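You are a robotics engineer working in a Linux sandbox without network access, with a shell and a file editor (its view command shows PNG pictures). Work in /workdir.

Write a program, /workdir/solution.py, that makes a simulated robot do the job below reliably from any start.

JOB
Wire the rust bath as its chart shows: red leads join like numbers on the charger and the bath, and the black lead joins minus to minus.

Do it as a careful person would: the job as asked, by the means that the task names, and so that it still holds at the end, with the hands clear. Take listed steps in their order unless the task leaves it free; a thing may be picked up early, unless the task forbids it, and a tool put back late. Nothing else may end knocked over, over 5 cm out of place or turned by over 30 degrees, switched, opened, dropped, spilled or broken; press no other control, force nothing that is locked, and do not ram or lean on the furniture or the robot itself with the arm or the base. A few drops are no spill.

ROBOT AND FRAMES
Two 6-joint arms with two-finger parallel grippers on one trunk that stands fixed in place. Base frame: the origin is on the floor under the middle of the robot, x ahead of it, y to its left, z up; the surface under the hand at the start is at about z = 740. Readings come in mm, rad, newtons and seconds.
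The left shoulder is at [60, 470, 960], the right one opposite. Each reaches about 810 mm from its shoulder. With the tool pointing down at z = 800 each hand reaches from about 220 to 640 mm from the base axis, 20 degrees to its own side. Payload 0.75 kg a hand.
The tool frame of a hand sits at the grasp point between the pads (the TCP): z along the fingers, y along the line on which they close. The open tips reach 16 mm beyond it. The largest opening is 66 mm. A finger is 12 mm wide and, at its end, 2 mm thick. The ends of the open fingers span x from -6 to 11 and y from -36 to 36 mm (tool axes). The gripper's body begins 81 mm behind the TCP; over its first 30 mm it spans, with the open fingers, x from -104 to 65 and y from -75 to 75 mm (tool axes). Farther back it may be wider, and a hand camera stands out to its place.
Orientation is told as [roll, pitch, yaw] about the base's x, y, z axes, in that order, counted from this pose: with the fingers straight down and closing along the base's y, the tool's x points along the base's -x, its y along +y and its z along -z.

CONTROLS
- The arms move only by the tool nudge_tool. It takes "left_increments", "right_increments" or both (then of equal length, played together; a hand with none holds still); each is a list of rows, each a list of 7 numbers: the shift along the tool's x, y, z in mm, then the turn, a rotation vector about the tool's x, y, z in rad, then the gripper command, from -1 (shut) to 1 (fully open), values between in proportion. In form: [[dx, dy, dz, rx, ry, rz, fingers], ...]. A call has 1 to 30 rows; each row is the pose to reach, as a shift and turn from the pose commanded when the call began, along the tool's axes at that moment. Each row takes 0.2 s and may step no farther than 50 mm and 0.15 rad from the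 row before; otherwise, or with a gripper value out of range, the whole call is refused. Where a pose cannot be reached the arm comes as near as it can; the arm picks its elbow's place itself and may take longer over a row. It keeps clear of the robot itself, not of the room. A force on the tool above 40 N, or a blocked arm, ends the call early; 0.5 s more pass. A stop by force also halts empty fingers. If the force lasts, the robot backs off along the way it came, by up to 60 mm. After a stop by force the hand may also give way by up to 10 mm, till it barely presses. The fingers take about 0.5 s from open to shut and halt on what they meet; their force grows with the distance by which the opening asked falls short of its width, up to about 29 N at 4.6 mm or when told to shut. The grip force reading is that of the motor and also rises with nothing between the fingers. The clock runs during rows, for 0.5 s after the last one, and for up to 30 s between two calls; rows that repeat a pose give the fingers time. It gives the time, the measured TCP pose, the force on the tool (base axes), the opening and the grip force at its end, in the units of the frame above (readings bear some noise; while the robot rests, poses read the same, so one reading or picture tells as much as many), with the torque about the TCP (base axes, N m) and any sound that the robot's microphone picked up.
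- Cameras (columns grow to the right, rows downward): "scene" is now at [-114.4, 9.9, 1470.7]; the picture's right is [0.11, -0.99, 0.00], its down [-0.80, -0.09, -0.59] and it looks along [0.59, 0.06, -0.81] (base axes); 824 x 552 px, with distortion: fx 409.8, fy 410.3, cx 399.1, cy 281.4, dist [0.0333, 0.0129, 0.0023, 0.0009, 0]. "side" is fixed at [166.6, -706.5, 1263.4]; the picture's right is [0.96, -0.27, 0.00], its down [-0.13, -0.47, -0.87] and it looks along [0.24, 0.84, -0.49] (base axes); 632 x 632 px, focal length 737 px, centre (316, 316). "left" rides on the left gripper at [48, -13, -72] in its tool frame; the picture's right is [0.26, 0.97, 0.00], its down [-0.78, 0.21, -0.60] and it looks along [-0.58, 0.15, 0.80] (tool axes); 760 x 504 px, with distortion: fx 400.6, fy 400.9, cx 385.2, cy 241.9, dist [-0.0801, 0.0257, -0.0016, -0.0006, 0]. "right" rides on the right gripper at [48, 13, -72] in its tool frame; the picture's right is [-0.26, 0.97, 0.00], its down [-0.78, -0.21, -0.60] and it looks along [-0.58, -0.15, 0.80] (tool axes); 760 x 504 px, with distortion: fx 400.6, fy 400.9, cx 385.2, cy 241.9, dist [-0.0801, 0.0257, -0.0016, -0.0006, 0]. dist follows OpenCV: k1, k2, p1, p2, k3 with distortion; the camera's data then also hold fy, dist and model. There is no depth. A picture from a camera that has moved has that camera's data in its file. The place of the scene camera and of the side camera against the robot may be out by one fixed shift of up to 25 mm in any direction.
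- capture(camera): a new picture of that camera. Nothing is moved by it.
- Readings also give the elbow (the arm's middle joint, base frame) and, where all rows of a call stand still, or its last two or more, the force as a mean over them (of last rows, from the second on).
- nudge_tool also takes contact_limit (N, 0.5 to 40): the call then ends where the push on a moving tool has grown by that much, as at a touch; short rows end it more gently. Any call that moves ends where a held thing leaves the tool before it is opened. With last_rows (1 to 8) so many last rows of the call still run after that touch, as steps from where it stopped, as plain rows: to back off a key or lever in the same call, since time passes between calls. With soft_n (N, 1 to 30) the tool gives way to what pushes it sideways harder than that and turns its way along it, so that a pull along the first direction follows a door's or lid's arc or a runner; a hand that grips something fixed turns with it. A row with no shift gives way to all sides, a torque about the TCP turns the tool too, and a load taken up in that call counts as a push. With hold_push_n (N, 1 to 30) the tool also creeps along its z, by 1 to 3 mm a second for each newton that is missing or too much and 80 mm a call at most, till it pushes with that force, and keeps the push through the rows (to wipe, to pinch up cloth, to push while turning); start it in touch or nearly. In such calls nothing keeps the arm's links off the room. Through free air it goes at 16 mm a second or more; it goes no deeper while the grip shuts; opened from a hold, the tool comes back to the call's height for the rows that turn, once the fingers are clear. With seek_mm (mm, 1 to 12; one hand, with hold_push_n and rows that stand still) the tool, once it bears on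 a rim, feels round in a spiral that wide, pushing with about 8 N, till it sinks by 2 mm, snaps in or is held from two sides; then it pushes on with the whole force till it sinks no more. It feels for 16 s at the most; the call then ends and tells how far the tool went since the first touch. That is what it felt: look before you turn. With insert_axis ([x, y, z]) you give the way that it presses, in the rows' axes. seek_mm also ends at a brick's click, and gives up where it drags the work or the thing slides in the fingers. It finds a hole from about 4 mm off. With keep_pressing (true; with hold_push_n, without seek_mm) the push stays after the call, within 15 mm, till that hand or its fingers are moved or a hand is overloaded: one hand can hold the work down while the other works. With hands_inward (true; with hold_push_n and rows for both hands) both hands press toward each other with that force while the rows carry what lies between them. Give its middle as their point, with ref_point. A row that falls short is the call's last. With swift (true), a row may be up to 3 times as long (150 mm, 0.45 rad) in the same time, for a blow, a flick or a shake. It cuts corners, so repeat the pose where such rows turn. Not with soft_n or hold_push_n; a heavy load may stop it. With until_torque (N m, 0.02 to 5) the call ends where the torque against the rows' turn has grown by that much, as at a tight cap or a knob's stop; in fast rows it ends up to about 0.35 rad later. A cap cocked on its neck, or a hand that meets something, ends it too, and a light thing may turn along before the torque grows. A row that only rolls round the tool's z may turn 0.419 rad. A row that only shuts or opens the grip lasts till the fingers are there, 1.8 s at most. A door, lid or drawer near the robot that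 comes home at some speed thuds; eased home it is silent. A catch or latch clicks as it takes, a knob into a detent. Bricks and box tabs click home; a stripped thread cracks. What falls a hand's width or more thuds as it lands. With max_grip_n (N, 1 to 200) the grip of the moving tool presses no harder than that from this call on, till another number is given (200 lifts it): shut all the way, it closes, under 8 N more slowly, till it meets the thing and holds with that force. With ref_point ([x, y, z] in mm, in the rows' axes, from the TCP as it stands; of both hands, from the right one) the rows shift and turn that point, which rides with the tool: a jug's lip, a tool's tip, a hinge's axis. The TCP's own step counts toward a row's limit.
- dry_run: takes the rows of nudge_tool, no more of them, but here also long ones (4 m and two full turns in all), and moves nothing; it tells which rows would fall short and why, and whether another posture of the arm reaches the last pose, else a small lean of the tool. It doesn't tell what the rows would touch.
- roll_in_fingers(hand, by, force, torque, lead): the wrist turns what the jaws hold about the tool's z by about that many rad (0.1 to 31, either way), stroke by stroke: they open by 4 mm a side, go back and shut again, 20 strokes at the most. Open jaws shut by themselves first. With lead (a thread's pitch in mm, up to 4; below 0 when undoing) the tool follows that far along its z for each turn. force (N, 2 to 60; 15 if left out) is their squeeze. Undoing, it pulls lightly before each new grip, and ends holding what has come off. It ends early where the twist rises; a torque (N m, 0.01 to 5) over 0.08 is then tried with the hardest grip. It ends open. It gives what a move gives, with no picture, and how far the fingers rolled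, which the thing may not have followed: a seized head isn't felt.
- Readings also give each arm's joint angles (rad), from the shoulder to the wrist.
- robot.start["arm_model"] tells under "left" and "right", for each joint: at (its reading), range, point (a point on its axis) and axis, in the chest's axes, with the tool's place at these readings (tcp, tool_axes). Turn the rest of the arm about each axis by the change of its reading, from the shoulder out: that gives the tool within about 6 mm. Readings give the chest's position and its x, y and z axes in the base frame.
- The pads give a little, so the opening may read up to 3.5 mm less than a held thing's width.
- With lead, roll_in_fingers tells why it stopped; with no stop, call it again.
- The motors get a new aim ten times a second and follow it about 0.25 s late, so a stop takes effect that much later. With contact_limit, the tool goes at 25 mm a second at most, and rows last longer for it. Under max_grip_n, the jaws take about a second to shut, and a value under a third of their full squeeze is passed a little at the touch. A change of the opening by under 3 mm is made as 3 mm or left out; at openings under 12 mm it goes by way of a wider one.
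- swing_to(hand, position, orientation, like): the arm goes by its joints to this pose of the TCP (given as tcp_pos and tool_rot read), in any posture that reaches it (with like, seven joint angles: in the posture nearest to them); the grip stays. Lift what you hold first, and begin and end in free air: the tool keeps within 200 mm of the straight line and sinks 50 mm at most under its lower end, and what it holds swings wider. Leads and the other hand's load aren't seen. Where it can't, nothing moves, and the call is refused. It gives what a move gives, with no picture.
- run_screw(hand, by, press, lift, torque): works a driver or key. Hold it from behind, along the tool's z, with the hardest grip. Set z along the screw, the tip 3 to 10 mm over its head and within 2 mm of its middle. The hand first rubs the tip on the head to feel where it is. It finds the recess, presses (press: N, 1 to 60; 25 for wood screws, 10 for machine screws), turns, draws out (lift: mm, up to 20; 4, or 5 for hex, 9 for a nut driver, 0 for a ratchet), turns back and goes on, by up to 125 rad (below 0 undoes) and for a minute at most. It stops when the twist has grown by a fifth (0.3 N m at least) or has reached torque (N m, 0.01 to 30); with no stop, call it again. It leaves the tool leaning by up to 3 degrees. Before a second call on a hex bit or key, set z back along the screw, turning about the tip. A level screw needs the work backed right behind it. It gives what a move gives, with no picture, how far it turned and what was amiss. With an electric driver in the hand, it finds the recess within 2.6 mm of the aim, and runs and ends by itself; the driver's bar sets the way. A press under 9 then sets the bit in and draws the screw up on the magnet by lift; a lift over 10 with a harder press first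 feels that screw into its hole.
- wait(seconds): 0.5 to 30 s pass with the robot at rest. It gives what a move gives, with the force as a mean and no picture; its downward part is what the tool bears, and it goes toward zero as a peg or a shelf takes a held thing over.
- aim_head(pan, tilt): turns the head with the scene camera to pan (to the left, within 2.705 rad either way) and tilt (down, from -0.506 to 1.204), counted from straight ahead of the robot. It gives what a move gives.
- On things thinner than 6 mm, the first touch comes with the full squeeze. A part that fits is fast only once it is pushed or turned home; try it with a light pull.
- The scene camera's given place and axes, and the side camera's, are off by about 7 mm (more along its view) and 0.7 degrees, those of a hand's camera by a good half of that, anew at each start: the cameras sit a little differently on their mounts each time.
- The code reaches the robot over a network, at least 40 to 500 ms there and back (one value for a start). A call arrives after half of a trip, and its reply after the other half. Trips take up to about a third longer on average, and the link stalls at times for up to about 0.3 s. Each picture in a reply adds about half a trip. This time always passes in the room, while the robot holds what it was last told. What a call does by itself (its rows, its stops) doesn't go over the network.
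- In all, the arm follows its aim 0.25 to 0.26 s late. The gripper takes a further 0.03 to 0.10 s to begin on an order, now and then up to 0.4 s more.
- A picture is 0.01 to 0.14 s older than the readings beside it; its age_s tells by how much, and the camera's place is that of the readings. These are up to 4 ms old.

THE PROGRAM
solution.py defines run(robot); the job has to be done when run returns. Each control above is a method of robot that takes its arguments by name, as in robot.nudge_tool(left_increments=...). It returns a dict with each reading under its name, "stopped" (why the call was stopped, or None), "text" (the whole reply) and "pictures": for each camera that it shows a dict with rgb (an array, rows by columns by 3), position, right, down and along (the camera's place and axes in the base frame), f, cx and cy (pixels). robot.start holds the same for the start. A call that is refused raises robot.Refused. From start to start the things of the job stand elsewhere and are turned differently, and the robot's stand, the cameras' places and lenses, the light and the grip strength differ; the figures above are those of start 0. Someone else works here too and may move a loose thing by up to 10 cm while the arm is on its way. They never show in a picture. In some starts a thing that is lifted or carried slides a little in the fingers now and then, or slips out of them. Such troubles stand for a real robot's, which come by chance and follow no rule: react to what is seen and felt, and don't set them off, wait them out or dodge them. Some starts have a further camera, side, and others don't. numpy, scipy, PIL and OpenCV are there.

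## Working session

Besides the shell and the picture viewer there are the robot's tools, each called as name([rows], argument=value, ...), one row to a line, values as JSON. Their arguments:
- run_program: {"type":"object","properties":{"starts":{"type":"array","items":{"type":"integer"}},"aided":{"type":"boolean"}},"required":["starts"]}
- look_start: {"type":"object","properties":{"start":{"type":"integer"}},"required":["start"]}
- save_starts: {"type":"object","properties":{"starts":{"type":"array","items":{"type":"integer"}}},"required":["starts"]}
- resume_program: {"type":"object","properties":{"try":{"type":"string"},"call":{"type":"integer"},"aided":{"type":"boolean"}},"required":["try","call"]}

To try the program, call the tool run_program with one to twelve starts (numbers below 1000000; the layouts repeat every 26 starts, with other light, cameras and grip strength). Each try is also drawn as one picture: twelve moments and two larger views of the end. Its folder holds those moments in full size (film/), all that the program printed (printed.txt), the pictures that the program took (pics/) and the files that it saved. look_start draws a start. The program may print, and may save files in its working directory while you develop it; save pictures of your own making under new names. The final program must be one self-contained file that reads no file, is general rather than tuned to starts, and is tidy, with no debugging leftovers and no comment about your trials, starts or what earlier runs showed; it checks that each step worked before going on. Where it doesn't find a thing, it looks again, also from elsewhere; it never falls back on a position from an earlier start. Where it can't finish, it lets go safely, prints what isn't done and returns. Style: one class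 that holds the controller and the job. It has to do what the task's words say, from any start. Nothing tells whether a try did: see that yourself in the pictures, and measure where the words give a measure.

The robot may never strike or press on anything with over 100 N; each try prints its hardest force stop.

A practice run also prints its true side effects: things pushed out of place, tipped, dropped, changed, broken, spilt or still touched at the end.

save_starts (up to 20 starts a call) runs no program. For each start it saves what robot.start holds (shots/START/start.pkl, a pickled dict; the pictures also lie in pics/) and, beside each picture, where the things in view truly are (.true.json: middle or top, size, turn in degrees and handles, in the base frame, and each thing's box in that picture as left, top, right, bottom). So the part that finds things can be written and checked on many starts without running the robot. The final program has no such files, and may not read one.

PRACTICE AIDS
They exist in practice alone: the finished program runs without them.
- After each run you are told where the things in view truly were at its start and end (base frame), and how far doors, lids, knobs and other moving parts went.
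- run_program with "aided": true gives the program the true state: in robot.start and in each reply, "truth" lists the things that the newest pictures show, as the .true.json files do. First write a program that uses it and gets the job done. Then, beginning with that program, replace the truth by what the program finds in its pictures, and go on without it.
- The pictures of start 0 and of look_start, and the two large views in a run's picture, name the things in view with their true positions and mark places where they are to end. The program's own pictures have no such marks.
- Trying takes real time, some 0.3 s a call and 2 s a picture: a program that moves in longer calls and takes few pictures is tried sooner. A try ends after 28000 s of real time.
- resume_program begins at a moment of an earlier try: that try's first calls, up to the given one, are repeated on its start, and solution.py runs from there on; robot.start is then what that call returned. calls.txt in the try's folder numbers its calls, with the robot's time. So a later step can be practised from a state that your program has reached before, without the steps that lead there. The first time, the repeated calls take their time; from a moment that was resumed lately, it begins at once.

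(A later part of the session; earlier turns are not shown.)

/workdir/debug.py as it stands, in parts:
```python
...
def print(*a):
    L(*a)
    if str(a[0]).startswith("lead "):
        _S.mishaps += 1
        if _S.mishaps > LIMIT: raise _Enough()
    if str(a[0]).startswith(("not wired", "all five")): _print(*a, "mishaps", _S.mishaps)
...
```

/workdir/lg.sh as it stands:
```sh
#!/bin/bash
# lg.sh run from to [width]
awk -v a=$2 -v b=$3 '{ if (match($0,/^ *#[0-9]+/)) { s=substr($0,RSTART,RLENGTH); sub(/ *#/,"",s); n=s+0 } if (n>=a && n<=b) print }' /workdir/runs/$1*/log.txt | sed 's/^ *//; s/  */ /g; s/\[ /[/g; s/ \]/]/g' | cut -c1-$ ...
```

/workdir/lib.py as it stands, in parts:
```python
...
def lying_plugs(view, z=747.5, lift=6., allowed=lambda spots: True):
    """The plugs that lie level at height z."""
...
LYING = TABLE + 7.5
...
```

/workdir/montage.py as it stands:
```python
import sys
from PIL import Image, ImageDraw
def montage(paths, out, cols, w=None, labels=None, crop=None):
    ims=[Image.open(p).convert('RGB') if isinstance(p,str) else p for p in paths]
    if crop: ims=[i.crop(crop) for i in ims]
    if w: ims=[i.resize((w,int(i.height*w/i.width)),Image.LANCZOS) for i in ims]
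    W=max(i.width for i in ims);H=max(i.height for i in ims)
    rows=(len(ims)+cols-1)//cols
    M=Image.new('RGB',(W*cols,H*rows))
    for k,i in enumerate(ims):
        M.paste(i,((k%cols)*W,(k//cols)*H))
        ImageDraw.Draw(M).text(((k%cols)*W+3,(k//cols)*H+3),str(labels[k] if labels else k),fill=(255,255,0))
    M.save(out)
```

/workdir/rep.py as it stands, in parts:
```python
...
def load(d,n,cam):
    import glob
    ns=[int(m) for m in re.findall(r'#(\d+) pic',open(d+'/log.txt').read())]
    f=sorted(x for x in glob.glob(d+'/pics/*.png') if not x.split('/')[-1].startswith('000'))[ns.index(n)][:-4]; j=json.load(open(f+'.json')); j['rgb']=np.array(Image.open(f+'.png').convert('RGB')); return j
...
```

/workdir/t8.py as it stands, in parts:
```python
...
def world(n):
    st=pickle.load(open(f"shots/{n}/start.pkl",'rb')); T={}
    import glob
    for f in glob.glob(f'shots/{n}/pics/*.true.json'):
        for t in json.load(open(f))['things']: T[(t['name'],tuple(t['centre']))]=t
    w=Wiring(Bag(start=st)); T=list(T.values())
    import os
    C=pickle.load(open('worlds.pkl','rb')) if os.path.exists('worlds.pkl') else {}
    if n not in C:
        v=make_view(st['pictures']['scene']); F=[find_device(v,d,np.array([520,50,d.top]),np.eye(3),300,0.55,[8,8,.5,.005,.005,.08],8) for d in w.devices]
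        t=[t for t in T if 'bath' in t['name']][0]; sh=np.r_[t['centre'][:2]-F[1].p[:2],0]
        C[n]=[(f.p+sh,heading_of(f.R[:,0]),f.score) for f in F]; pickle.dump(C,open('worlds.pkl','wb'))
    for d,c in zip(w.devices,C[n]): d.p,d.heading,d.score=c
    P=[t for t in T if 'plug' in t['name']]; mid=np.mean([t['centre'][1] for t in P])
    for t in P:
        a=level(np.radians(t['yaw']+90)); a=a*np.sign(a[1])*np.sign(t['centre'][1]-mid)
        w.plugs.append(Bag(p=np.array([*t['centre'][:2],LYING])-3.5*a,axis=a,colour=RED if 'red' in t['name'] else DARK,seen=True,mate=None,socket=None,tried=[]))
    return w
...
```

```bash
cd /workdir && python3 -c "
import json,glob
for n in range(26):
  S=set()
  for f in glob.glob(f'shots/{n}/pics/*.true.json'): S|=set(t['name'] for t in json.load(open(f))['things'])
  print(n,[s for s in S if 'lead' not in s and 'plug' not in s],end='; ')"
python3 - <<'E'
s=open('/workdir/t8.py').read()
s=s.replace("t=[t for t in T if 'bath' in t['name']][0]; sh=np.r_[t['centre'][:2]-F[1].p[:2],0]","t=[t for t in T if 'bath' in t['name']]; P=np.array([t['centre'] for t in T if 'plug' in t['name']])\n        ds=np.array([P[np.linalg.norm(P-q.p,axis=1).argmin()]-q.p-3.5*q.axis for q in lying_plugs(v,LYING,.5) if q.edges>.7]); sh=np.r_[t[0]['centre'][:2]-F[1].p[:2],0] if t else np.median(ds,0)*[1,1,0]")
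open('/workdir/t8.py','w').write(s)
E
python3 t8.py
```

```text
0 ['grey rust bath']; 1 ['grey rust bath']; 2 ['blue charger']; 3 ['grey rust bath']; 4 ['blue charger']; 5 ['grey rust bath']; 6 ['blue charger']; 7 ['blue charger']; 8 ['grey rust bath']; 9 ['blue charger']; 10 ['grey rust bath']; 11 ['blue charger']; 12 ['blue charger']; 13 ['blue charger']; 14 ['grey rust bath']; 15 ['blue charger']; 16 ['grey rust bath']; 17 ['blue charger']; 18 ['blue charger']; 19 ['grey rust bath']; 20 ['grey rust bath']; 21 ['grey rust bath']; 22 ['blue charger']; 23 ['blue charger']; 24 ['blue charger']; 25 ['blue charger'];  0 0.6 0.8 | L426 g 68 -1.0  1.0 r0.00 | R406 g 25 -1.0 -0.0 r0.24 | L352 g 94  0.6  0.7 r0.00 | R352 g 83  0.1  0.6 r0.13
 1 0.8 0.5 | L443 g 41 -1.1  0.4 r0.00 | R441 g 48 -0.0  0.7 r0.00 | L402 g 76 -0.0  0.7 r0.00 | R402 g 76 -0.0  0.9 r0.00
 2 0.4 0.8 | L446 g 62 -0.3  0.6 r0.24 | R437 g 59 -1.8  0.8 r0.13 | L402 g113  0.9  0.9 r0.00 | R402 g 74 -0.5  0.7 r0.00
 3 0.8 0.7 | L435 g 43 -1.2  0.7 r0.00 | R435 g 36 -0.1  0.4 r0.13 | L402 g 65 -1.0  0.7 r0.00 | R402 g 67 -0.9  0.7 r0.13
 4 0.7 0.5 | R481 g 53 -0.5  0.7 r0.00 | L468 g 49 -0.7  0.5 r0.24 | L402 g118  0.9  0.9 r0.00 | R402 g 78 -0.5  0.8 r0.13
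 5 0.7 0.8 | L435 g 41 -1.2  0.3 r0.24 | R435 g 37 -1.3  0.3 r0.13 | L402 g 68 -0.9  0.7 r0.00 | R402 g 68 -1.2  0.7 r0.13
 6 0.7 0.7 | L430 g 60 -0.9  0.6 r0.24 | R413 g 83 -1.1  1.0 r0.00 | L352 g139  0.9  0.9 r0.00 | R352 g134  0.9  0.9 r0.00
 7 0.8 0.8 | L489 g 65 -0.1  0.6 r0.24 | R459 g 32 -0.6  0.2 r0.24 | L402 g 72 -0.3  0.7 r0.00 | R402 g100  0.7  0.9 r0.00
 8 0.6 0.5 | R440 g 35 -1.3  0.2 r0.33 | L439 g 35 -1.2  0.6 r0.00 | L402 g 64 -1.0  0.7 r0.00 | R402 g 70 -0.8  0.7 r0.00
 9 0.6 0.5 | L435 g 42 -1.2  0.6 r0.00 | R435 g 57 -1.3  0.7 r0.00 | L402 g 68 -0.8  0.6 r0.00 | R402 g 89  0.0  0.9 r0.00
10 0.7 0.9 | L385 g 54 -1.1  0.7 r0.00 | R385 g 37 -1.4  0.3 r0.13 | L352 g 79 -0.4  0.8 r0.13 | R352 g 68 -1.1  0.7 r0.00
11 0.7 0.5 | L444 g 48 -1.2  0.7 r0.00 | R435 g 48 -1.2  0.5 r0.24 | L402 g 69 -0.6  0.7 r0.00 | R402 g 90 -0.2  0.9 r0.00
12 0.6 0.8 | R428 g 48 -1.6  0.7 r0.00 | L388 g 53 -1.1  0.6 r0.24 | L352 g 88  0.4  0.8 r0.13 | R352 g109  0.8  0.9 r0.00
13 0.7 0.6 | L385 g 55 -1.2  0.7 r0.00 | R385 g 40 -1.1  0.3 r0.33 | L352 g 72 -0.6  0.7 r0.13 | R352 g 72 -0.8  0.7 r0.00
14 0.6 0.8 | R430 g 69 -1.2  0.7 r0.00 | L389 g 43 -1.1  0.3 r0.13 | L352 g 85 -0.0  0.7 r0.00 | R352 g 78 -0.5  0.8 r0.13
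15 0.8 0.5 | L453 g 40 -1.8  0.7 r0.00 | R394 g 59 -1.0  0.7 r0.00 | L352 g 64 -0.7  0.6 r0.00 | R352 g108  0.7  0.8 r0.00
16 0.6 0.7 | L447 g 61 -1.2  1.0 r0.00 | R445 g 37 -0.2  0.2 r0.24 | L402 g 71 -1.0  0.8 r0.00 | R402 g 84 -0.0  0.8 r0.13
17 0.8 0.6 | R531 g 64 -0.6  0.7 r0.00 | L485 g 29 -1.2  0.3 r0.33 | L452 g 66 -0.8  0.7 r0.00 | R452 g 94  0.4  0.9 r0.00
18 0.5 0.8 | L435 g 50 -1.2  0.7 r0.00 | R435 g 53 -1.3  0.4 r0.13 | L402 g 68 -1.0  0.8 r0.13 | R402 g 87  0.1  0.8 r0.13
19 0.8 0.8 | L385 g 67 -1.0  0.5 r0.13 | R385 g 45 -1.1  0.5 r0.00 | L352 g 98  0.4  0.9 r0.00 | R352 g 72 -1.0  0.9 r0.00
20 0.7 0.5 | R494 g 46 -0.8  0.7 r0.00 | L471 g 43 -1.0  0.4 r0.13 | R425 g 63 -0.0  1.0 r0.00 | L416 g 97  0.8  0.9 r0.00
21 0.7 0.7 | L421 g 42 -2.0  0.7 r0.00 | R387 g 45 -0.1  0.4 r0.13 | L352 g 74 -0.4  0.6 r0.00 | R352 g 85 -0.1  0.8 r0.13
22 0.5 0.6 | L435 g 61 -1.3  0.8 r0.13 | R435 g 33 -1.6  0.2 r0.13 | L402 g 71 -1.0  0.9 r0.00 | R402 g 65 -1.2  0.7 r0.00
23 0.7 0.6 | L435 g 59 -1.0  0.7 r0.00 | R435 g 67 -1.1  0.5 r0.24 | L402 g 82  0.2  0.8 r0.13 | R402 g101  0.7  0.9 r0.00
24 0.7 0.8 | R387 g 43 -1.4  0.3 r0.00 | L383 g 57 -1.0  0.6 r0.00 | L352 g 86  0.1  0.8 r0.13 | R352 g 73 -0.8  0.6 r0.13
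25 0.7 0.8 | L472 g 66 -0.9  1.0 r0.00 | R464 g 39 -0.2  0.2 r0.24 | L402 g 90  0.4  0.7 r0.00 | R402 g106  0.7  0.9 r0.00
```

run_program(starts=[0,6,20,3,1,7], aided=true)

```text
start 0: the program ran to its end; ended at 904 s after 720 calls; force stops 0; side effects: none; picture: runs/025_start0/film.png
truly, at the start (base frame, mm): red lead middle [229.0, 30.0, 743.0]; red banana plug middle [233.0, 299.0, 747.0], turned 178.0 degrees; red banana plug middle [225.0, -239.0, 747.0], turned 177.0 degrees; red lead middle [272.0, 58.0, 743.0]; red banana plug middle [269.0, 327.0, 747.0], turned 179.0 degrees; red banana plug middle [276.0, -211.0, 747.0], turned 179.0 degrees; red lead middle [352.0, 27.0, 743.0]; red banana plug middle [352.0, 296.0, 747.0], turned -180.0 degrees; red banana plug middle [352.0, -242.0, 747.0], turned 180.0 degrees; red lead middle [417.0, 65.0, 743.0]; red banana plug middle [427.0, 333.0, 747.0], turned 176.0 degrees; red banana plug middle [406.0, -204.0, 747.0], turned 176.0 degrees; black lead middle [319.0, 6.0, 743.0]; black banana plug middle [316.0, 275.0, 747.0], turned 179.0 degrees; black banana plug middle [322.0, -263.0, 747.0], turned 179.0 degrees; grey rust bath middle [516.0, -92.0, 793.0], turned -90.0 degrees
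truly, at the end (base frame, mm): red lead middle [228.0, 31.0, 743.0]; red banana plug middle [233.0, 299.0, 747.0], turned 179.0 degrees; red banana plug middle [225.0, -239.0, 747.0], turned 179.0 degrees; red lead middle [446.0, 26.0, 813.0]; red banana plug middle [512.0, 176.0, 837.0], turned -75.0 degrees; red banana plug middle [298.0, -155.0, 748.0], turned 145.0 degrees; red lead middle [519.0, -48.0, 873.0]; red banana plug middle [507.0, 129.0, 831.0], turned -1.0 degrees; red banana plug middle [481.0, -170.0, 857.0], turned 106.0 degrees; red lead middle [479.0, 123.0, 849.0]; red banana plug middle [501.0, 205.0, 831.0], turned 8.0 degrees; red banana plug middle [493.0, 2.0, 858.0], turned -69.0 degrees; black lead middle [539.0, -66.0, 874.0]; black banana plug middle [510.0, 91.0, 831.0], turned 1.0 degrees; black banana plug middle [502.0, -85.0, 857.0], turned 89.0 degrees; blue charger middle [521.0, 168.0, 780.0], turned -85.0 degrees
gave up

start 6: the program ran to its end; ended at 879 s after 719 calls; force stops 0; side effects: none; picture: runs/025_start6/film.png
truly, at the start (base frame, mm): red lead middle [238.0, -7.0, 743.0]; red banana plug middle [240.0, 262.0, 747.0], turned 178.0 degrees; red banana plug middle [236.0, -276.0, 747.0], turned 178.0 degrees; red lead middle [280.0, -34.0, 743.0]; red banana plug middle [274.0, 235.0, 747.0], turned 180.0 degrees; red banana plug middle [286.0, -303.0, 747.0], turned 179.0 degrees; red lead middle [352.0, -23.0, 743.0]; red banana plug middle [352.0, 246.0, 747.0], turned -180.0 degrees; red banana plug middle [352.0, -292.0, 747.0], turned 180.0 degrees; red lead middle [422.0, -28.0, 743.0]; red banana plug middle [431.0, 241.0, 747.0], turned 177.0 degrees; red banana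 plug middle [413.0, -297.0, 747.0], turned 176.0 degrees; black lead middle [319.0, -20.0, 743.0]; black banana plug middle [319.0, 249.0, 747.0], turned -180.0 degrees; black banana plug middle [319.0, -289.0, 747.0], turned 180.0 degrees; blue charger middle [533.0, 120.0, 780.0], turned -90.0 degrees
truly, at the end (base frame, mm): red lead middle [238.0, -7.0, 743.0]; red banana plug middle [240.0, 262.0, 747.0], turned 178.0 degrees; red banana plug middle [236.0, -276.0, 747.0], turned 178.0 degrees; red lead middle [524.0, -67.0, 839.0]; red banana plug middle [516.0, 120.0, 832.0], turned -6.0 degrees; red banana plug middle [625.0, -202.0, 853.0], turned -3.0 degrees; red lead middle [539.0, -103.0, 857.0]; red banana plug middle [516.0, 83.0, 831.0], turned -20.0 degrees; red banana plug middle [534.0, -209.0, 857.0], turned 121.0 degrees; red lead middle [606.0, 95.0, 873.0]; red banana plug middle [517.0, 159.0, 831.0], turned 117.0 degrees; red banana plug middle [549.0, -37.0, 857.0], turned 130.0 degrees; black lead middle [526.0, -89.0, 842.0]; black banana plug middle [516.0, 44.0, 831.0], turned -21.0 degrees; black banana plug middle [556.0, -124.0, 857.0], turned 159.0 degrees; grooved sheave middle [515.0, -665.0, 748.0], turned -90.0 degrees
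gave up

start 20: the program ran to its end; ended at 320 s after 200 calls; force stops 0; side effects: rb lead2 b is still touched; picture: runs/025_start20/film.png
truly, at the start (base frame, mm): red lead middle [275.0, 155.0, 743.0]; red banana plug middle [269.0, 424.0, 747.0], turned 180.0 degrees; red banana plug middle [281.0, -114.0, 747.0], turned 179.0 degrees; red lead middle [326.0, 141.0, 743.0]; red banana plug middle [323.0, 410.0, 747.0], turned 179.0 degrees; red banana plug middle [329.0, -128.0, 747.0], turned 179.0 degrees; red lead middle [462.0, 123.0, 743.0]; red banana plug middle [472.0, 397.0, 747.0], turned 167.0 degrees; red banana plug middle [494.0, -141.0, 747.0], turned 180.0 degrees; red lead middle [420.0, 124.0, 743.0]; red banana plug middle [416.0, 393.0, 747.0], turned -180.0 degrees; red banana plug middle [425.0, -145.0, 747.0], turned 179.0 degrees; black lead middle [363.0, 105.0, 743.0]; black banana plug middle [365.0, 374.0, 747.0], turned 178.0 degrees; black banana plug middle [362.0, -164.0, 747.0], turned 178.0 degrees; grey rust bath middle [551.0, 28.0, 793.0], turned -93.0 degrees
truly, at the end (base frame, mm): red lead middle [275.0, 155.0, 743.0]; red banana plug middle [269.0, 424.0, 747.0], turned 180.0 degrees; red banana plug middle [281.0, -114.0, 747.0], turned 179.0 degrees; red lead middle [326.0, 141.0, 743.0]; red banana plug middle [323.0, 410.0, 747.0], turned -179.0 degrees; red banana plug middle [329.0, -128.0, 747.0], turned -179.0 degrees; red lead middle [426.0, 122.0, 810.0]; red banana plug middle [386.0, 347.0, 747.0], turned 30.0 degrees; red banana plug middle [450.0, 91.0, 898.0], turned 18.0 degrees; red lead middle [420.0, 124.0, 743.0]; red banana plug middle [416.0, 393.0,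 747.0], turned -179.0 degrees; red banana plug middle [425.0, -145.0, 747.0], turned -179.0 degrees; black lead middle [364.0, 108.0, 743.0]; black banana plug middle [364.0, 375.0, 747.0], turned 178.0 degrees; black banana plug middle [362.0, -161.0, 747.0], turned -178.0 degrees; grey rust bath middle [587.0, -19.0, 793.0], turned -96.0 degrees
gave up

start 3: the program ran to its end; ended at 1494 s after 935 calls; force stops 1, the hardest at 40 N; side effects: rb lead1 a is still touched; rb lead1 is still touched; picture: runs/025_start3/film.png
truly, at the start (base frame, mm): red lead middle [286.0, 76.0, 743.0]; red banana plug middle [300.0, 344.0, 747.0], turned 176.0 degrees; red banana plug middle [272.0, -193.0, 747.0], turned 175.0 degrees; red lead middle [336.0, 75.0, 743.0]; red banana plug middle [336.0, 344.0, 747.0], turned -180.0 degrees; red banana plug middle [336.0, -194.0, 747.0], turned 180.0 degrees; red lead middle [402.0, 77.0, 743.0]; red banana plug middle [402.0, 346.0, 747.0], turned -180.0 degrees; red banana plug middle [402.0, -192.0, 747.0], turned 180.0 degrees; red lead middle [435.0, 85.0, 743.0]; red banana plug middle [435.0, 354.0, 747.0], turned -180.0 degrees; red banana plug middle [435.0, -184.0, 747.0], turned 180.0 degrees; black lead middle [369.0, 80.0, 743.0]; black banana plug middle [369.0, 349.0, 747.0], turned -180.0 degrees; black banana plug middle [369.0, -189.0, 747.0], turned 180.0 degrees; grey rust bath middle [545.0, -32.0, 793.0], turned -90.0 degrees
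truly, at the end (base frame, mm): red lead middle [277.0, 76.0, 743.0]; red banana plug middle [300.0, 344.0, 747.0], turned 177.0 degrees; red banana plug middle [272.0, -193.0, 748.0], turned -179.0 degrees; red lead middle [467.0, 69.0, 828.0]; red banana plug middle [516.0, 213.0, 840.0], turned -19.0 degrees; red banana plug middle [357.0, -128.0, 748.0], turned 162.0 degrees; red lead middle [513.0, 28.0, 852.0]; red banana plug middle [518.0, 173.0, 831.0], turned -47.0 degrees; red banana plug middle [517.0, -112.0, 857.0], turned 156.0 degrees; red lead middle [443.0, 122.0, 766.0]; red banana plug middle [434.0, 360.0, 748.0], turned -1.0 degrees; red banana plug middle [358.0, -23.0, 750.0], turned 124.0 degrees; black lead middle [516.0, 46.0, 858.0]; black banana plug middle [520.0, 136.0, 831.0], turned -17.0 degrees; black banana plug middle [533.0, -26.0, 858.0], turned 8.0 degrees; blue charger middle [533.0, 212.0, 780.0], turned -87.0 degrees
py", line 584, in send
    raise Mishap(f"the {hand} arm was stopped: {self.last['stopped']}")
<run_path>.Mishap: the left arm was stopped: stopped in row 1 (left hand): the force on the tool passed its limit at 40 N (the readings are from after the stop); the commanded pose is now the measured one

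start 1: the program ran to its end; ended at 127 s after 95 calls; force stops 0; side effects: none; picture: runs/025_start1/film.png
truly, at the start (base frame, mm): red lead middle [280.0, 95.0, 743.0]; red banana plug middle [287.0, 364.0, 747.0], turned 177.0 degrees; red banana plug middle [273.0, -174.0, 747.0], turned 177.0 degrees; red lead middle [335.0, 100.0, 743.0]; red banana plug middle [333.0, 369.0, 747.0], turned 179.0 degrees; red banana plug middle [337.0, -169.0, 747.0], turned 179.0 degrees; red lead middle [402.0, 127.0, 743.0]; red banana plug middle [402.0, 396.0, 747.0], turned -180.0 degrees; red banana plug middle [402.0, -142.0, 747.0], turned 180.0 degrees; red lead middle [442.0, 127.0, 743.0]; red banana plug middle [444.0, 396.0, 747.0], turned 178.0 degrees; red banana plug middle [441.0, -142.0, 747.0], turned 178.0 degrees; black lead middle [369.0, 130.0, 743.0]; black banana plug middle [369.0, 399.0, 747.0], turned -180.0 degrees; black banana plug middle [369.0, -139.0, 747.0], turned 180.0 degrees; grey rust bath middle [556.0, 21.0, 793.0], turned -92.0 degrees
truly, at the end (base frame, mm): red lead middle [280.0, 95.0, 743.0]; red banana plug middle [287.0, 364.0, 747.0], turned 177.0 degrees; red banana plug middle [273.0, -174.0, 747.0], turned 177.0 degrees; red lead middle [332.0, 99.0, 743.0]; red banana plug middle [333.0, 369.0, 747.0], turned -180.0 degrees; red banana plug middle [337.0, -169.0, 748.0], turned -180.0 degrees; red lead middle [402.0, 127.0, 743.0]; red banana plug middle [402.0, 396.0, 747.0], turned -180.0 degrees; red banana plug middle [402.0, -142.0, 747.0], turned 180.0 degrees; red lead middle [474.0, 127.0, 790.0]; red banana plug middle [472.0, 334.0, 748.0], turned -4.0 degrees; red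 banana plug middle [528.0, 107.0, 857.0], turned 143.0 degrees; black lead middle [369.0, 130.0, 743.0]; black banana plug middle [369.0, 399.0, 747.0], turned -180.0 degrees; black banana plug middle [369.0, -139.0, 748.0], turned -180.0 degrees; blue charger middle [560.0, 276.0, 780.0], turned -79.0 degrees
gave up

start 7: the program ran to its end; ended at 1248 s after 948 calls; force stops 1, the hardest at 40 N; side effects: rb lead1 b is still touched; picture: runs/025_start7/film.png
truly, at the start (base frame, mm): red lead middle [302.0, 92.0, 743.0]; red banana plug middle [298.0, 361.0, 747.0], turned 180.0 degrees; red banana plug middle [306.0, -177.0, 747.0], turned 179.0 degrees; red lead middle [336.0, 75.0, 743.0]; red banana plug middle [336.0, 344.0, 747.0], turned -180.0 degrees; red banana plug middle [336.0, -194.0, 747.0], turned 180.0 degrees; red lead middle [402.0, 77.0, 743.0]; red banana plug middle [402.0, 346.0, 747.0], turned -180.0 degrees; red banana plug middle [402.0, -192.0, 747.0], turned 180.0 degrees; red lead middle [476.0, 120.0, 743.0]; red banana plug middle [493.0, 388.0, 748.0], turned 111.0 degrees; red banana plug middle [459.0, -148.0, 747.0], turned 175.0 degrees; black lead middle [368.0, 67.0, 743.0]; black banana plug middle [367.0, 336.0, 747.0], turned 179.0 degrees; black banana plug middle [369.0, -202.0, 747.0], turned 178.0 degrees; blue charger middle [547.0, 225.0, 780.0], turned -85.0 degrees
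truly, at the end (base frame, mm): red lead middle [302.0, 92.0, 743.0]; red banana plug middle [298.0, 361.0, 747.0], turned -179.0 degrees; red banana plug middle [306.0, -177.0, 747.0], turned -179.0 degrees; red lead middle [570.0, 34.0, 923.0]; red banana plug middle [530.0, 223.0, 831.0], turned 27.0 degrees; red banana plug middle [608.0, -139.0, 984.0], turned 94.0 degrees; red lead middle [470.0, 50.0, 808.0]; red banana plug middle [328.0, 222.0, 748.0], turned 99.0 degrees; red banana plug middle [531.0, -115.0, 857.0], turned -170.0 degrees; red lead middle [503.0, 167.0, 825.0]; red banana plug middle [527.0, 261.0, 831.0], turned -49.0 degrees; red banana plug middle [529.0, 57.0, 857.0], turned 139.0 degrees; black lead middle [571.0, 31.0, 864.0]; black banana plug middle [536.0, 148.0, 831.0], turned -2.0 degrees; black banana plug middle [545.0, -29.0, 857.0], turned -147.0 degrees; grey rust bath middle [567.0, -29.0, 793.0], turned -89.0 degrees
gave up
```

```bash
cd /workdir && python3 ev.py 025 30
```

```text
== runs/025_start0
#4 2: rake
#30 2: pickrR[321 -200] lay
#60 2: TrR[256 -102] Ib2#75 !!#92 the right hand does not see the bath put_back lay
#114 2: TrR[259 -108] Ib2#130 p SNAP z858
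#172 2: picklR[415 289] lay
#205 2: TlR[385 314] Ic2#224 p SNAP z831
#261 4: TlR[340 280] Ic4#278 p SNAP z831
#318 4: pickrR[296 -213] lay
#350 4: TrR[251 -125] Ib4#365 p SNAP z857
#401 minus: TlK[305 261] Icminus#416 p SNAP z831
#451 minus: rake !!#451 the plug is out of the hands' reach
#452 minus: TrK[282 -238] Ibminus#467 !!#482 the right hand does not see the bath put_back lay
#507 minus: TrK[292 -177] Ibminus#522 p p p !!#585 the right hand does not see the bath put_back lay
#611 minus: TrK[291 -184] Ibminus#627 p SNAP z857
#666 3: TlR[257 313] Ic3#683 p regrip !!#720 the plug slipped out of the fingers
== runs/025_start1
#4 2: pickrR[471 -144] lay
#38 2: TlR[356 45] Ib2#54 p SNAP z857
#91 2: rake !!#91 the plug is out of the hands' reach
#92 2: rake !!#92 the plug is out of the hands' reach
#93 2: rake !!#93 the plug is out of the hands' reach
#94 2: rake !!#94 the plug is out of the hands' reach
#95 2: rake !!#95 the plug is out of the hands' reach
== runs/025_start20
#4 2: pickrR[514 -124] lay
#39 2: picklR[391 42] !!#47 the plug is no longer under the hand
#50 2: picklR[391 42] lay
#83 2: TlR[385 61] !!#92 the left arm fell short
#95 2: TlR[385 61] !!#104 the left arm fell short
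#107 2: picklR[385 61] lay
#136 2: TlR[385 69] !!#145 the left arm fell short
#148 2: picklR[493 414] lay
#181 2: TlR[377 65] Ib2#198 !!#200 the left arm fell short
== runs/025_start3
#4 2: pickrR[454 -185] lay
#38 2: pickrR[324 -34] lay
#75 2: picklR[320 -28] lay
#102 2: picklR[316 -30] lay
#137 2: picklR[314 -30] lay
#163 2: picklR[314 -29] lay
#197 2: picklR[310 -30] lay
#230 2: picklR[304 -12] lay
#264 2: picklR[305 -10] lay
#298 2: picklR[305 -13] lay
#331 2: picklR[304 -10] lay
#367 2: picklR[304 -12] lay
#403 2: picklR[303 -12] lay
#437 4: picklR[428 334] lay
#477 4: pickrR[419 -200] lay
#509 4: TrR[322 -123] Ib4#524 p p SNAP z857
#579 4: picklR[340 124] lay
#613 4: TlR[328 139] Ic4#631 p SNAP z831
#667 minus: TlK[395 337] Icminus#683 !!#692 the left hand does not see the charger put_back lay
#716 minus: TlK[418 301] Icminus#736 p SNAP z831
#779 minus: pickrK[406 -173] lay
#816 minus: TrK[389 -162] Ibminus#835 p SNAP z858
#875 3: TlR[361 331] Ic3#894 p !!#934 the plug slipped out of the fingers !!#935 the left arm was stopped: stopped in row 1 (l Traceback (most recent call last): Traceback (most recent call last):
== runs/025_start6
#4 2: pickrR[443 -304] lay
#36 2: TrR[413 -144] Ib2#53 p SNAP z857
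#93 2: picklR[462 256] !!#96 the plug is not where it was
#99 2: picklR[462 256] lay
#134 2: TlR[430 268] Ic2#152 p p p !!#205 the pin does not find the hole put_back lay
#232 2: TlR[426 282] Ic2#252 p SNAP z831
#286 4: TlR[382 238] Ic4#302 p SNAP z831
#340 4: pickrR[381 -289] lay
#373 4: TrR[383 -224] Ib4#389 p p SNAP z857
#449 minus: TlK[350 241] Icminus#467 p SNAP z831
#504 minus: TrK[341 -291] Ibminus#519 p SNAP z857
#561 3: TlR[304 226] Ic3#580 p p p SNAP z831
#646 3: TrR[354 -229] Ib3#664 p regrip p !!#714 the plug slipped out of the fingers
#718 3: !!#718 there is no way to move the plug to a better 
#719 3: !!#719 there is no way to move the plug to a better 
== runs/025_start7
#4 2: pickrR[471 -153] lay
#36 2: TlR[394 -67] Ib2#53 p p SNAP z857
#108 2: picklR[501 374] lay
#138 2: TlR[426 387] Ic2#156 p SNAP z831
#199 4: picklR[397 332] lay
#231 4: pickrR[415 -213] lay
#268 4: TrR[407 -137] Ib4#284 p SNAP z857
#320 4: picklR[418 215] lay
#348 4: TlR[403 188] Ic4#364 !!#367 the plug does not sit well in the fingers put_back lay
#385 4: picklR[360 211] lay
#416 4: picklR[365 200] lay
#448 4: picklR[371 185] lay
#481 4: picklR[369 183] lay
#511 4: picklR[362 184] lay
#543 4: picklR[370 182] lay
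#578 4: picklR[354 184] lay
#611 4: picklR[367 186] lay !!#640 the left arm was stopped: stopped in row 1 (l
#643 4: TlR[376 186] Ic4#661 !!#679 the left hand does not see the charger put_back lay
#705 minus: TlK[372 324] Icminus#720 p p SNAP z831
#769 minus: TrK[376 -187] Ibminus#785 p p SNAP z857
#836 3: TlR[345 337] Ic3#852 p SNAP z831
#890 3: TrR[371 -126] Ib3#907 !!#910 the right hand does not see the bath put_back lay
#930 3: TrR[425 -101] Ib3#945 !!#948 the right hand does not see the bath
```

```bash
cd /workdir && ls -la --time-style=full-iso runs/025_start0 | head -12; ls -la --time-style=full-iso runs/025_start3 | grep -v "o[0-9]*.jpg"; ls -la --time-style=full-iso solution.py t8.py; tail -3 runs/025_start3/calls.txt; du -sh runs; df -h . | tail -1
```

```text
total 9828
drwxr-xr-x  4 agent agent    4096 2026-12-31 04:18:32.479792620 +0000 .
drwxr-xr-x 27 agent agent    4096 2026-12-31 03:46:42.327722806 +0000 ..
-rw-r--r--  1 agent agent   16019 1970-01-01 00:00:00.000000000 +0000 calls.txt
drwxr-xr-x  2 agent agent    4096 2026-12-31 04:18:32.431792619 +0000 film
-rw-r--r--  1 agent agent 1368095 1970-01-01 00:00:00.000000000 +0000 film.png
-rw-r--r--  1 agent agent   91146 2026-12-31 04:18:15.058205591 +0000 log.txt
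-rw-r--r--  1 agent agent   70505 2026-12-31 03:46:47.727723003 +0000 o000.jpg
-rw-r--r--  1 agent agent   89520 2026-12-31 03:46:55.839328761 +0000 o004.jpg
-rw-r--r--  1 agent agent   63131 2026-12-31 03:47:43.032362898 +0000 o007.jpg
-rw-r--r--  1 agent agent   89253 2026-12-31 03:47:50.961010246 +0000 o030.jpg
-rw-r--r--  1 agent agent   64543 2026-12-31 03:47:57.732730632 +0000 o033.jpg
total 11288
drwxr-xr-x  4 agent agent    4096 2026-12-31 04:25:45.963808464 +0000 .
drwxr-xr-x 27 agent agent    4096 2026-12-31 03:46:42.327722806 +0000 ..
-rw-r--r--  1 agent agent   21196 1970-01-01 00:00:00.000000000 +0000 calls.txt
drwxr-xr-x  2 agent agent    4096 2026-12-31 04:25:45.887808461 +0000 film
-rw-r--r--  1 agent agent 1346235 1970-01-01 00:00:00.000000000 +0000 film.png
-rw-r--r--  1 agent agent  120305 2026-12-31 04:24:43.227845574 +0000 log.txt
drwxr-xr-x  2 agent agent   12288 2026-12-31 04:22:57.907177392 +0000 pics
-rw-r--r--  1 agent agent     301 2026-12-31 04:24:43.231806171 +0000 printed.txt
-rw-r--r--  1 agent agent   75090 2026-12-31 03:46:27.663202791 +0000 solution.py
-rw-r--r-- 1 agent agent 75090 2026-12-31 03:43:49.598241432 +0000 solution.py
-rw-r--r-- 1 agent agent  2005 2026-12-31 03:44:47.518061870 +0000 t8.py
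933 1490.5 s nudge_tool
934 1492.7 s nudge_tool
935 1493.9 s nudge_tool
1.7G	runs
/dev/vda        252G  3.3G   78G   5% /
```

```bash
cd /workdir && ./lg.sh 025_start0 60 113 200
```

```text
#60 pic scene 
dev charger [509.5 159.4 819.2] [0. 0.1 0.] d [0.2 0.1 -0.3] score 0.79 [26, 26, 24, 25, 18]
dev bath [509.2 -101. 846.7] [-0.1 -0.1 0.] d [-0.3 0.1 0.2] score 0.86 [28, 30, 29, 30, 30]
plugs R[215 -244 747]99/94 R[257 314 747]88/95 R[414 339 747]89/93 R[256 -102 747]72/100 R[279 -243 747]78/94 R[340 280 747]79/91 R[221 286 747]84/86 K[305 262 747]76/87 R[266 -216 747]50/92 K[267 -26
plugs 
= stands loose ['plugR[279. -243.]', 'plugR[266. -216.]', 'plugR[215. -244.]', 'plugK[293. -269.]?', 'plugR[256. -102.]', 'plugR[257. 314.]', 'plugR[221. 286.]', 'plugR[340. 280.]', 'plugK[305. 262.]'
advance 2
next_step 2
= (plugR[256. -102.],bath,charger)
take right plugR[256. -102.] True
#61 t83 r 11 m[256.1 -113.4 903.3] -> [258. -117.1 906.7] F [-3. -5. -1.] w 65.5 
#62 t84 r 3 m[270.5 -87.1 843.3] -> [272. -88.1 845.4] F [-2. -5. 0.] w 65.5 
spot right plugR[256. -102.]
#63 pic right true [263.0, -96.0, 749.0] tilt 97 yaw -17.0
plugs R[261 -94 747]100/92 R[269 -211 746]53/72 R[279 -238 749]22/66
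= ([260.9 -94.2 747.4],[-0.6 -0.8 0.])
#64 t86 r 5 c[266.4 -85.8 793.1] -> [265.9 -86.2 794.] F [1. 1. 2.] w 30.4 
#65 pic right true [263.0, -96.0, 749.0] tilt 97 yaw -17.0
plugs R[263 -94 750]100/90
#66 t88 r 3 c[268.3 -85.6 772.5] -> [266.9 -86.5 772.8] F [-4. -4. 2.] w 30.4 
#67 pic right true [263.0, -96.0, 749.0] tilt 97 yaw -17.0
plugs R[263 -94 751]100/86
lower right [268.9 -85.8 756.3] R[57. 0. 34.] 6
#68 t89 r 2 c[268.9 -85.8 766.3] -> [269.4 -86.7 766.7] F [-3. -5. 1.] w 30.4 
#69 t90 r 2 c[268.9 -85.8 763.8] -> [270.7 -83.3 762.4] F [1. 0. 1.] w 30.4 
#70 t91 r 2 c[268.9 -85.8 761.3] -> [267.1 -86.6 759.3] F [2. 5. -2.] w 30.4 
#71 t92 r 2 c[268.9 -85.8 756.3] -> [266.5 -86.8 758.5] F [-4. -4. 7.] w 30.4 
#72 t93 r 2 c[268.9 -85.8 753.8] -> [266.6 -86.7 758.4] F [-3. -6. 12.] w 30.4 
= 2.09
#73 t95 r 3 -> [262.7 -84.1 758.3] F [-6. -1. 13.] w 13.6 
#74 t96 r 4 m[270.9 -71.6 843.3] -> [272.3 -79.6 817.7] F [0. -0. -3.] w 13.6 
#75 pic right true [267.0, -87.0, 809.0] tilt 98 yaw -13.0
held False 0.01 0.00 [3.3 -6.1 9.4] slant 55.3
held True 0.93 0.88 [1.1 -0.2 10.7] slant 63.3
mount [(array([0., 0., 0.]), 0.0), (array([6. , 0.3, -6.9]), np.float64(0.97))] offset [array([10. , 6.2, 0.]), array([7.6, 8. , 0.])]
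insert bath 2
#76 t100 r 12 m[394.1 -34.6 956.7] -> [394.4 -34.2 951.9] F [5. 8. -4.] w 13.6 
#77 t101 r 3 m[464.1 -34.6 971.7] -> [453.5 -32.4 988.8] F [-5. -2. -8.] w 13.6 
#78 pic right true [453.0, -26.0, 978.0] tilt 30 yaw -129.0
held False 0.93 0.90 [1.1 -0.2 10.7] slant 63.3
dev bath [514.6 -95.8 844.] [0.8 2. -1.2] d [-2.2 -2.8 -2.6] score 0.76 [14, 0, 30, 0, 6]
#79 t102 r 3 m[444.2 -39.2 919.5] -> [458.3 -42.8 915.8] F [2. 4. -2.] w 13.6 
#80 t104 r 4 c[444.2 -39.2 919.5] -> [443.2 -38.4 933.] F [3. 5. -1.] w 13.6 
#81 t105 r 2 c[444.2 -39.2 919.5] -> [443.6 -37.9 928.5] F [-3. -3. 0.] w 13.6 
#82 t106 r 2 c[444.2 -39.2 919.5] -> [444. -39.8 916.8] F [-3. -4. 0.] w 13.6 
#83 pic right true [443.0, -30.0, 907.0] tilt 15 yaw -132.0
held False 0.88 0.76 [1.1 -0.3 10.7] slant 63.3
dev bath [523.8 -102.1 846.6] [-0.1 -0.6 -1.1] d [2.7 -5.7 -0.5] score 0.73 [10, 30, 28, 0, 30]
#84 t108 r 3 m[460.4 -33.6 892.9] -> [466.1 -33.2 897.7] F [1. 1. 1.] w 13.6 
#85 t109 r 3 c[460.4 -33.6 892.9] -> [460.2 -33.8 892.8] F [2. 3. -1.] w 13.6 
#86 pic right true [459.0, -21.0, 883.0] tilt 1 yaw -133.0
held False 0.94 0.88 [1.3 -0.2 10.8] slant 63.3
dev bath [528.6 -102. 846.7] [-0.2 -0.2 -0.2] d [4.3 -1.6 1.] score 0.34 [0, 13, 0, 0, 0]
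dev bath [526.5 -103. 847.2] [-0. -1.1 -1.2] d [2.3 -2.6 1.5] score 0.49 [0, 24, 0, 0, 14]
#87 t110 r 3 c[481.1 -25.8 890.5] -> [479.8 -28.8 890.5] F [-2. -4. 1.] w 13.6 
#88 t112 r 2 c[481.1 -25.8 890.5] -> [481.7 -25.1 890.1] F [-2. -4. 1.] w 13.6 
lower right [481.1 -25.8 882.5] R[19. 1. -63.] 3
#89 t113 r 2 c[481.1 -25.8 887.] -> [481.3 -24.6 887.8] F [0. 2. 0.] w 13.6 
#90 t114 r 2 c[481.1 -25.8 884.5] -> [480.7 -26.2 883.] F [-0. 0. 1.] w 13.6 
#91 t115 r 2 c[481.1 -25.8 879.5] -> [481.3 -25.4 882.2] F [-3. -5. 4.] w 13.6 
= -0.30
sound bath 2
#92 pic right true [480.0, -12.0, 873.0] tilt 1 yaw -134.0
held False 0.80 0.57 [1.2 -0.2 10.8] slant 63.3
held True 0.86 0.82 [1.4 -0.3 11.6] slant 59.7
dev bath [525.6 -102.8 846.2] [0. 0. -0.] d [-1.4 -1.2 0.2] score 0.08 [0, 0, 0, 0, 0]
dev bath [522.2 -99.3 845.] [-0.3 -0. -0.1] d [-4.8 2.3 -1.] score 0.06 [0, 0, 0, 0, 0]
!! the right hand does not see the bath
!! the right hand does not see the bath
!! the right hand does not see the bath
lead 2: the right hand does not see the bath
recover
put_back
#93 t117 r 9 c[481.5 -26. 886.2] F-2 -> [483.3 -23.5 884.5] F [2. 4. -1.] w 13.6 
#94 t120 r 8 c[481.1 -24.7 888.5] F-5 -> [482.5 -26. 900.5] F [-1. -3. -0.] w 13.6 
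#95 t121 r 2 c[482.5 -26. 900.5] -> [483.9 -24.2 904.6] F [-1. -2. -1.] w 13.6 
#96 t122 r 3 m[460.7 -47.2 970.] -> [463.1 -46.3 960.6] F [3. 4. -2.] w 13.6 
lay [250. -105. 747.5] [-0.7 -0.7 0.] 28
#97 t126 r 16 m[250.1 -116. 930.] -> [251.8 -118.2 946.1] F [-3. -5. -1.] w 13.6 
#98 t127 r 4 m[264.3 -89.6 843.3] -> [261.7 -92.1 844.7] F [-2. -5. 1.] w 13.6 
#99 t129 r 5 c[264.3 -89.6 794.3] -> [264.3 -89.6 794.2] F [1. 1. 2.] w 13.6 
lower right [264.3 -89.6 753.3] R[48. 0. 34.] 28
#100 t130 r 2 c[264.3 -89.6 785.3] -> [264. -89.2 785.8] F [-1. -2. 2.] w 13.6 
#101 t131 r 2 c[264.3 -89.6 782.8] -> [264.4 -90.5 781.4] F [1. 2. 2.] w 13.6 
#102 t132 r 2 c[264.3 -89.6 780.3] -> [264.2 -90.8 780.4] F [-3. -6. 2.] w 13.6 
#103 t133 r 2 c[264.3 -89.6 777.8] -> [264.7 -90. 778.1] F [-3. -5. 1.] w 13.6 
#104 t134 r 2 c[264.3 -89.6 775.3] -> [265. -89.3 776.7] F [-2. -3. 2.] w 13.6 
#105 t135 r 2 c[264.3 -89.6 772.8] -> [264.7 -90.1 773.] F [-0. 0. 2.] w 13.6 
#106 t136 r 2 c[264.3 -89.6 770.3] -> [264.8 -89.7 770.8] F [-3. -4. 2.] w 13.6 
#107 t137 r 2 c[264.3 -89.6 767.8] -> [265.2 -89.2 768.6] F [-2. -2. 2.] w 13.6 
#108 t138 r 2 c[264.3 -89.6 765.3] -> [264.9 -89.6 766.] F [-1. -4. 3.] w 13.6 
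#109 t139 r 2 c[264.3 -89.6 762.8] -> [265.7 -88.8 765.2] F [-1. -3. 4.] w 13.6 
= 11.92
#110 t141 r 3 -> [265.6 -88.8 762.3] F [-2. -5. 2.] w 29.7 
#111 t143 r 6 c[265.6 -88.8 822.3] -> [263.1 -93.7 819.] F [3. 5. -2.] w 29.7 
survey
#112 t144 r 4 m[263.1 -93.7 950.] -> [263.1 -95.9 947.1] F [-1. -1. -2.] w 29.7 
#113 t147 r 10 m[300. -430. 1030.] -> [298.1 -431.3 1033.9] F [3. 2. 2.] w 65.5 
```

```bash
cd /workdir && cat ov.py && python3 ov.py 025_start0 83,86,92,482,585,720
```

```text
import sys,glob
from montage import *
d=glob.glob('runs/'+sys.argv[1]+'*')[0]; n=[int(a) for a in sys.argv[2].split(',')]
box=eval(sys.argv[3]) if len(sys.argv)>3 else (130,0,630,330); cols=int(sys.argv[4]) if len(sys.argv)>4 else min(len(n),3)
montage([d+'/o%03d.jpg'%k for k in n],'v/a.png',cols,crop=box,labels=n,w=int(sys.argv[5]) if len(sys.argv)>5 else None)Traceback (most recent call last):
  File "/workdir/ov.py", line 5, in <module>
    montage([d+'/o%03d.jpg'%k for k in n],'v/a.png',cols,crop=box,labels=n,w=int(sys.argv[5]) if len(sys.argv)>5 else None)
    ~~~~~~~^^^^^^^^^^^^^^^^^^^^^^^^^^^^^^^^^^^^^^^^^^^^^^^^^^^^^^^^^^^^^^^^^^^^^^^^^^^^^^^^^^^^^^^^^^^^^^^^^^^^^^^^^^^^^^^^
  File "/workdir/montage.py", line 4, in montage
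    ims=[Image.open(p).convert('RGB') if isinstance(p,str) else p for p in paths]
         ~~~~~~~~~~^^^
    fp = builtins.open(filename, "rb")
FileNotFoundError: [Errno 2] No such file or directory: 'runs/025_start0/o720.jpg'
```

View /workdir/v/a.png

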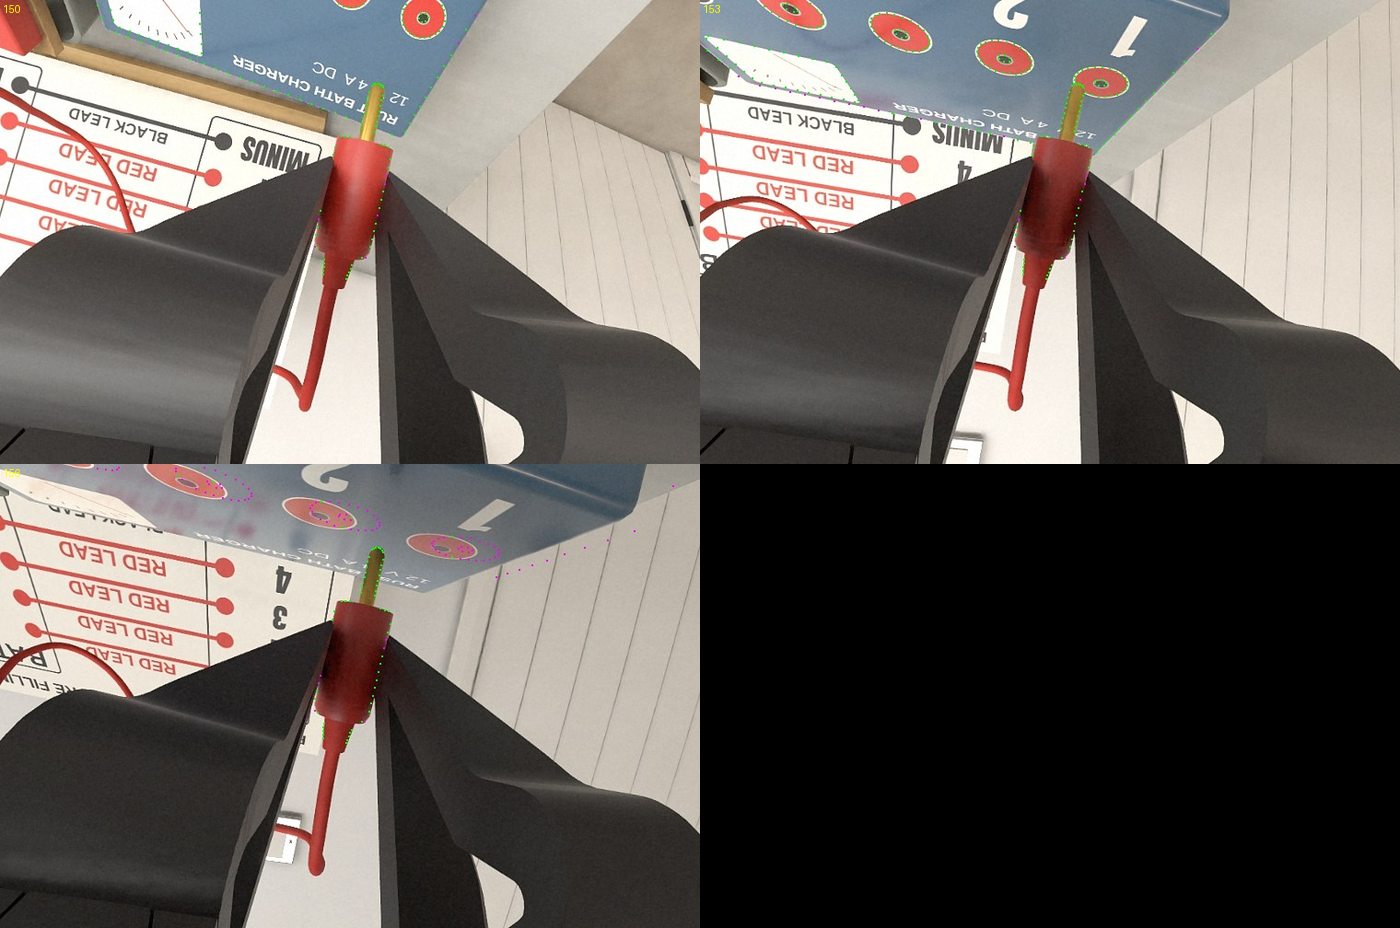

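```bash
cd /workdir && python3 ov.py 025_start0 83,86,92,482,585,141 "(130,0,630,330)" 3 460 2>&1 | tail -1; ./lg.sh 025_start0 126 150 | grep -A3 "pic right" | head -40
```

```text
FileNotFoundError: [Errno 2] No such file or directory: 'runs/025_start0/o141.jpg'
#130 pic right true [269.0, -96.0, 810.0] tilt 93 yaw -44.0
held False 0.43 0.06 [5.3 0.5 10.8] slant 55.8
held True 0.83 0.82 [2.7 -0.4 14.7] slant 58.0
mount [(array([0., 0., 0.]), 0.0), (array([6. , 0.3, -6.9]), np.float64(0.97))] offset [array([10. , 6.2, 0.]), array([5.6, 8. , 0.])]
--
#133 pic right true [476.0, -47.0, 965.0] tilt 36 yaw -89.0
held False 0.43 0.36 [2.6 -0.8 14.7] slant 58.0
held True 0.62 0.65 [3.7 -0.2 11.6] slant 59.1
dev bath [518.5 -93.5 846.4] [0.3 1.7 2.4] d [-8.3 8.2 0.2] score 0.73 [26, 0, 30, 0, 9]
--
#137 pic right true [448.0, -29.0, 917.0] tilt 16 yaw -89.0
held False 0.60 0.68 [3.5 -0.3 11.5] slant 59.1
held True 0.60 0.75 [3.9 -0.2 11.5] slant 63.3
dev bath [522.6 -101.4 847.] [-0.3 -0.4 -1.1] d [2. -5.4 -0.9] score 0.77 [10, 30, 29, 0, 30]
--
#140 pic right true [463.0, -20.0, 881.0] tilt 3 yaw -89.0
held False 0.58 0.65 [3.7 -0.2 11.6] slant 59.1
held True 0.61 0.59 [3.8 -0.1 11.4] slant 58.5
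dev bath [526.7 -102.2 846.2] [0.2 -0.4 -0.2] d [3.6 -2.7 0.] score 0.57 [0, 22, 0, 0, 26]
--
#147 pic right true [486.0, -13.0, 873.0] tilt 2 yaw -89.0
held False 0.63 0.76 [3.7 -0.2 11.6] slant 59.1
dev bath [527.5 -101.8 845.9] [-0.1 -0. -0.1] d [0.9 0.3 0.] score 0.38 [0, 15, 0, 0, 12]
dev bath [526.6 -102.2 846.] [0. -0. -0.2] d [0. -0. 0.1] score 0.42 [0, 14, 0, 0, 18]
```

```bash
cd /workdir && python3 ov.py 025_start0 83,86,92,482,585,147 "(130,0,630,330)" 3 480 2>&1 | tail -1
```

```text
(no output)
```

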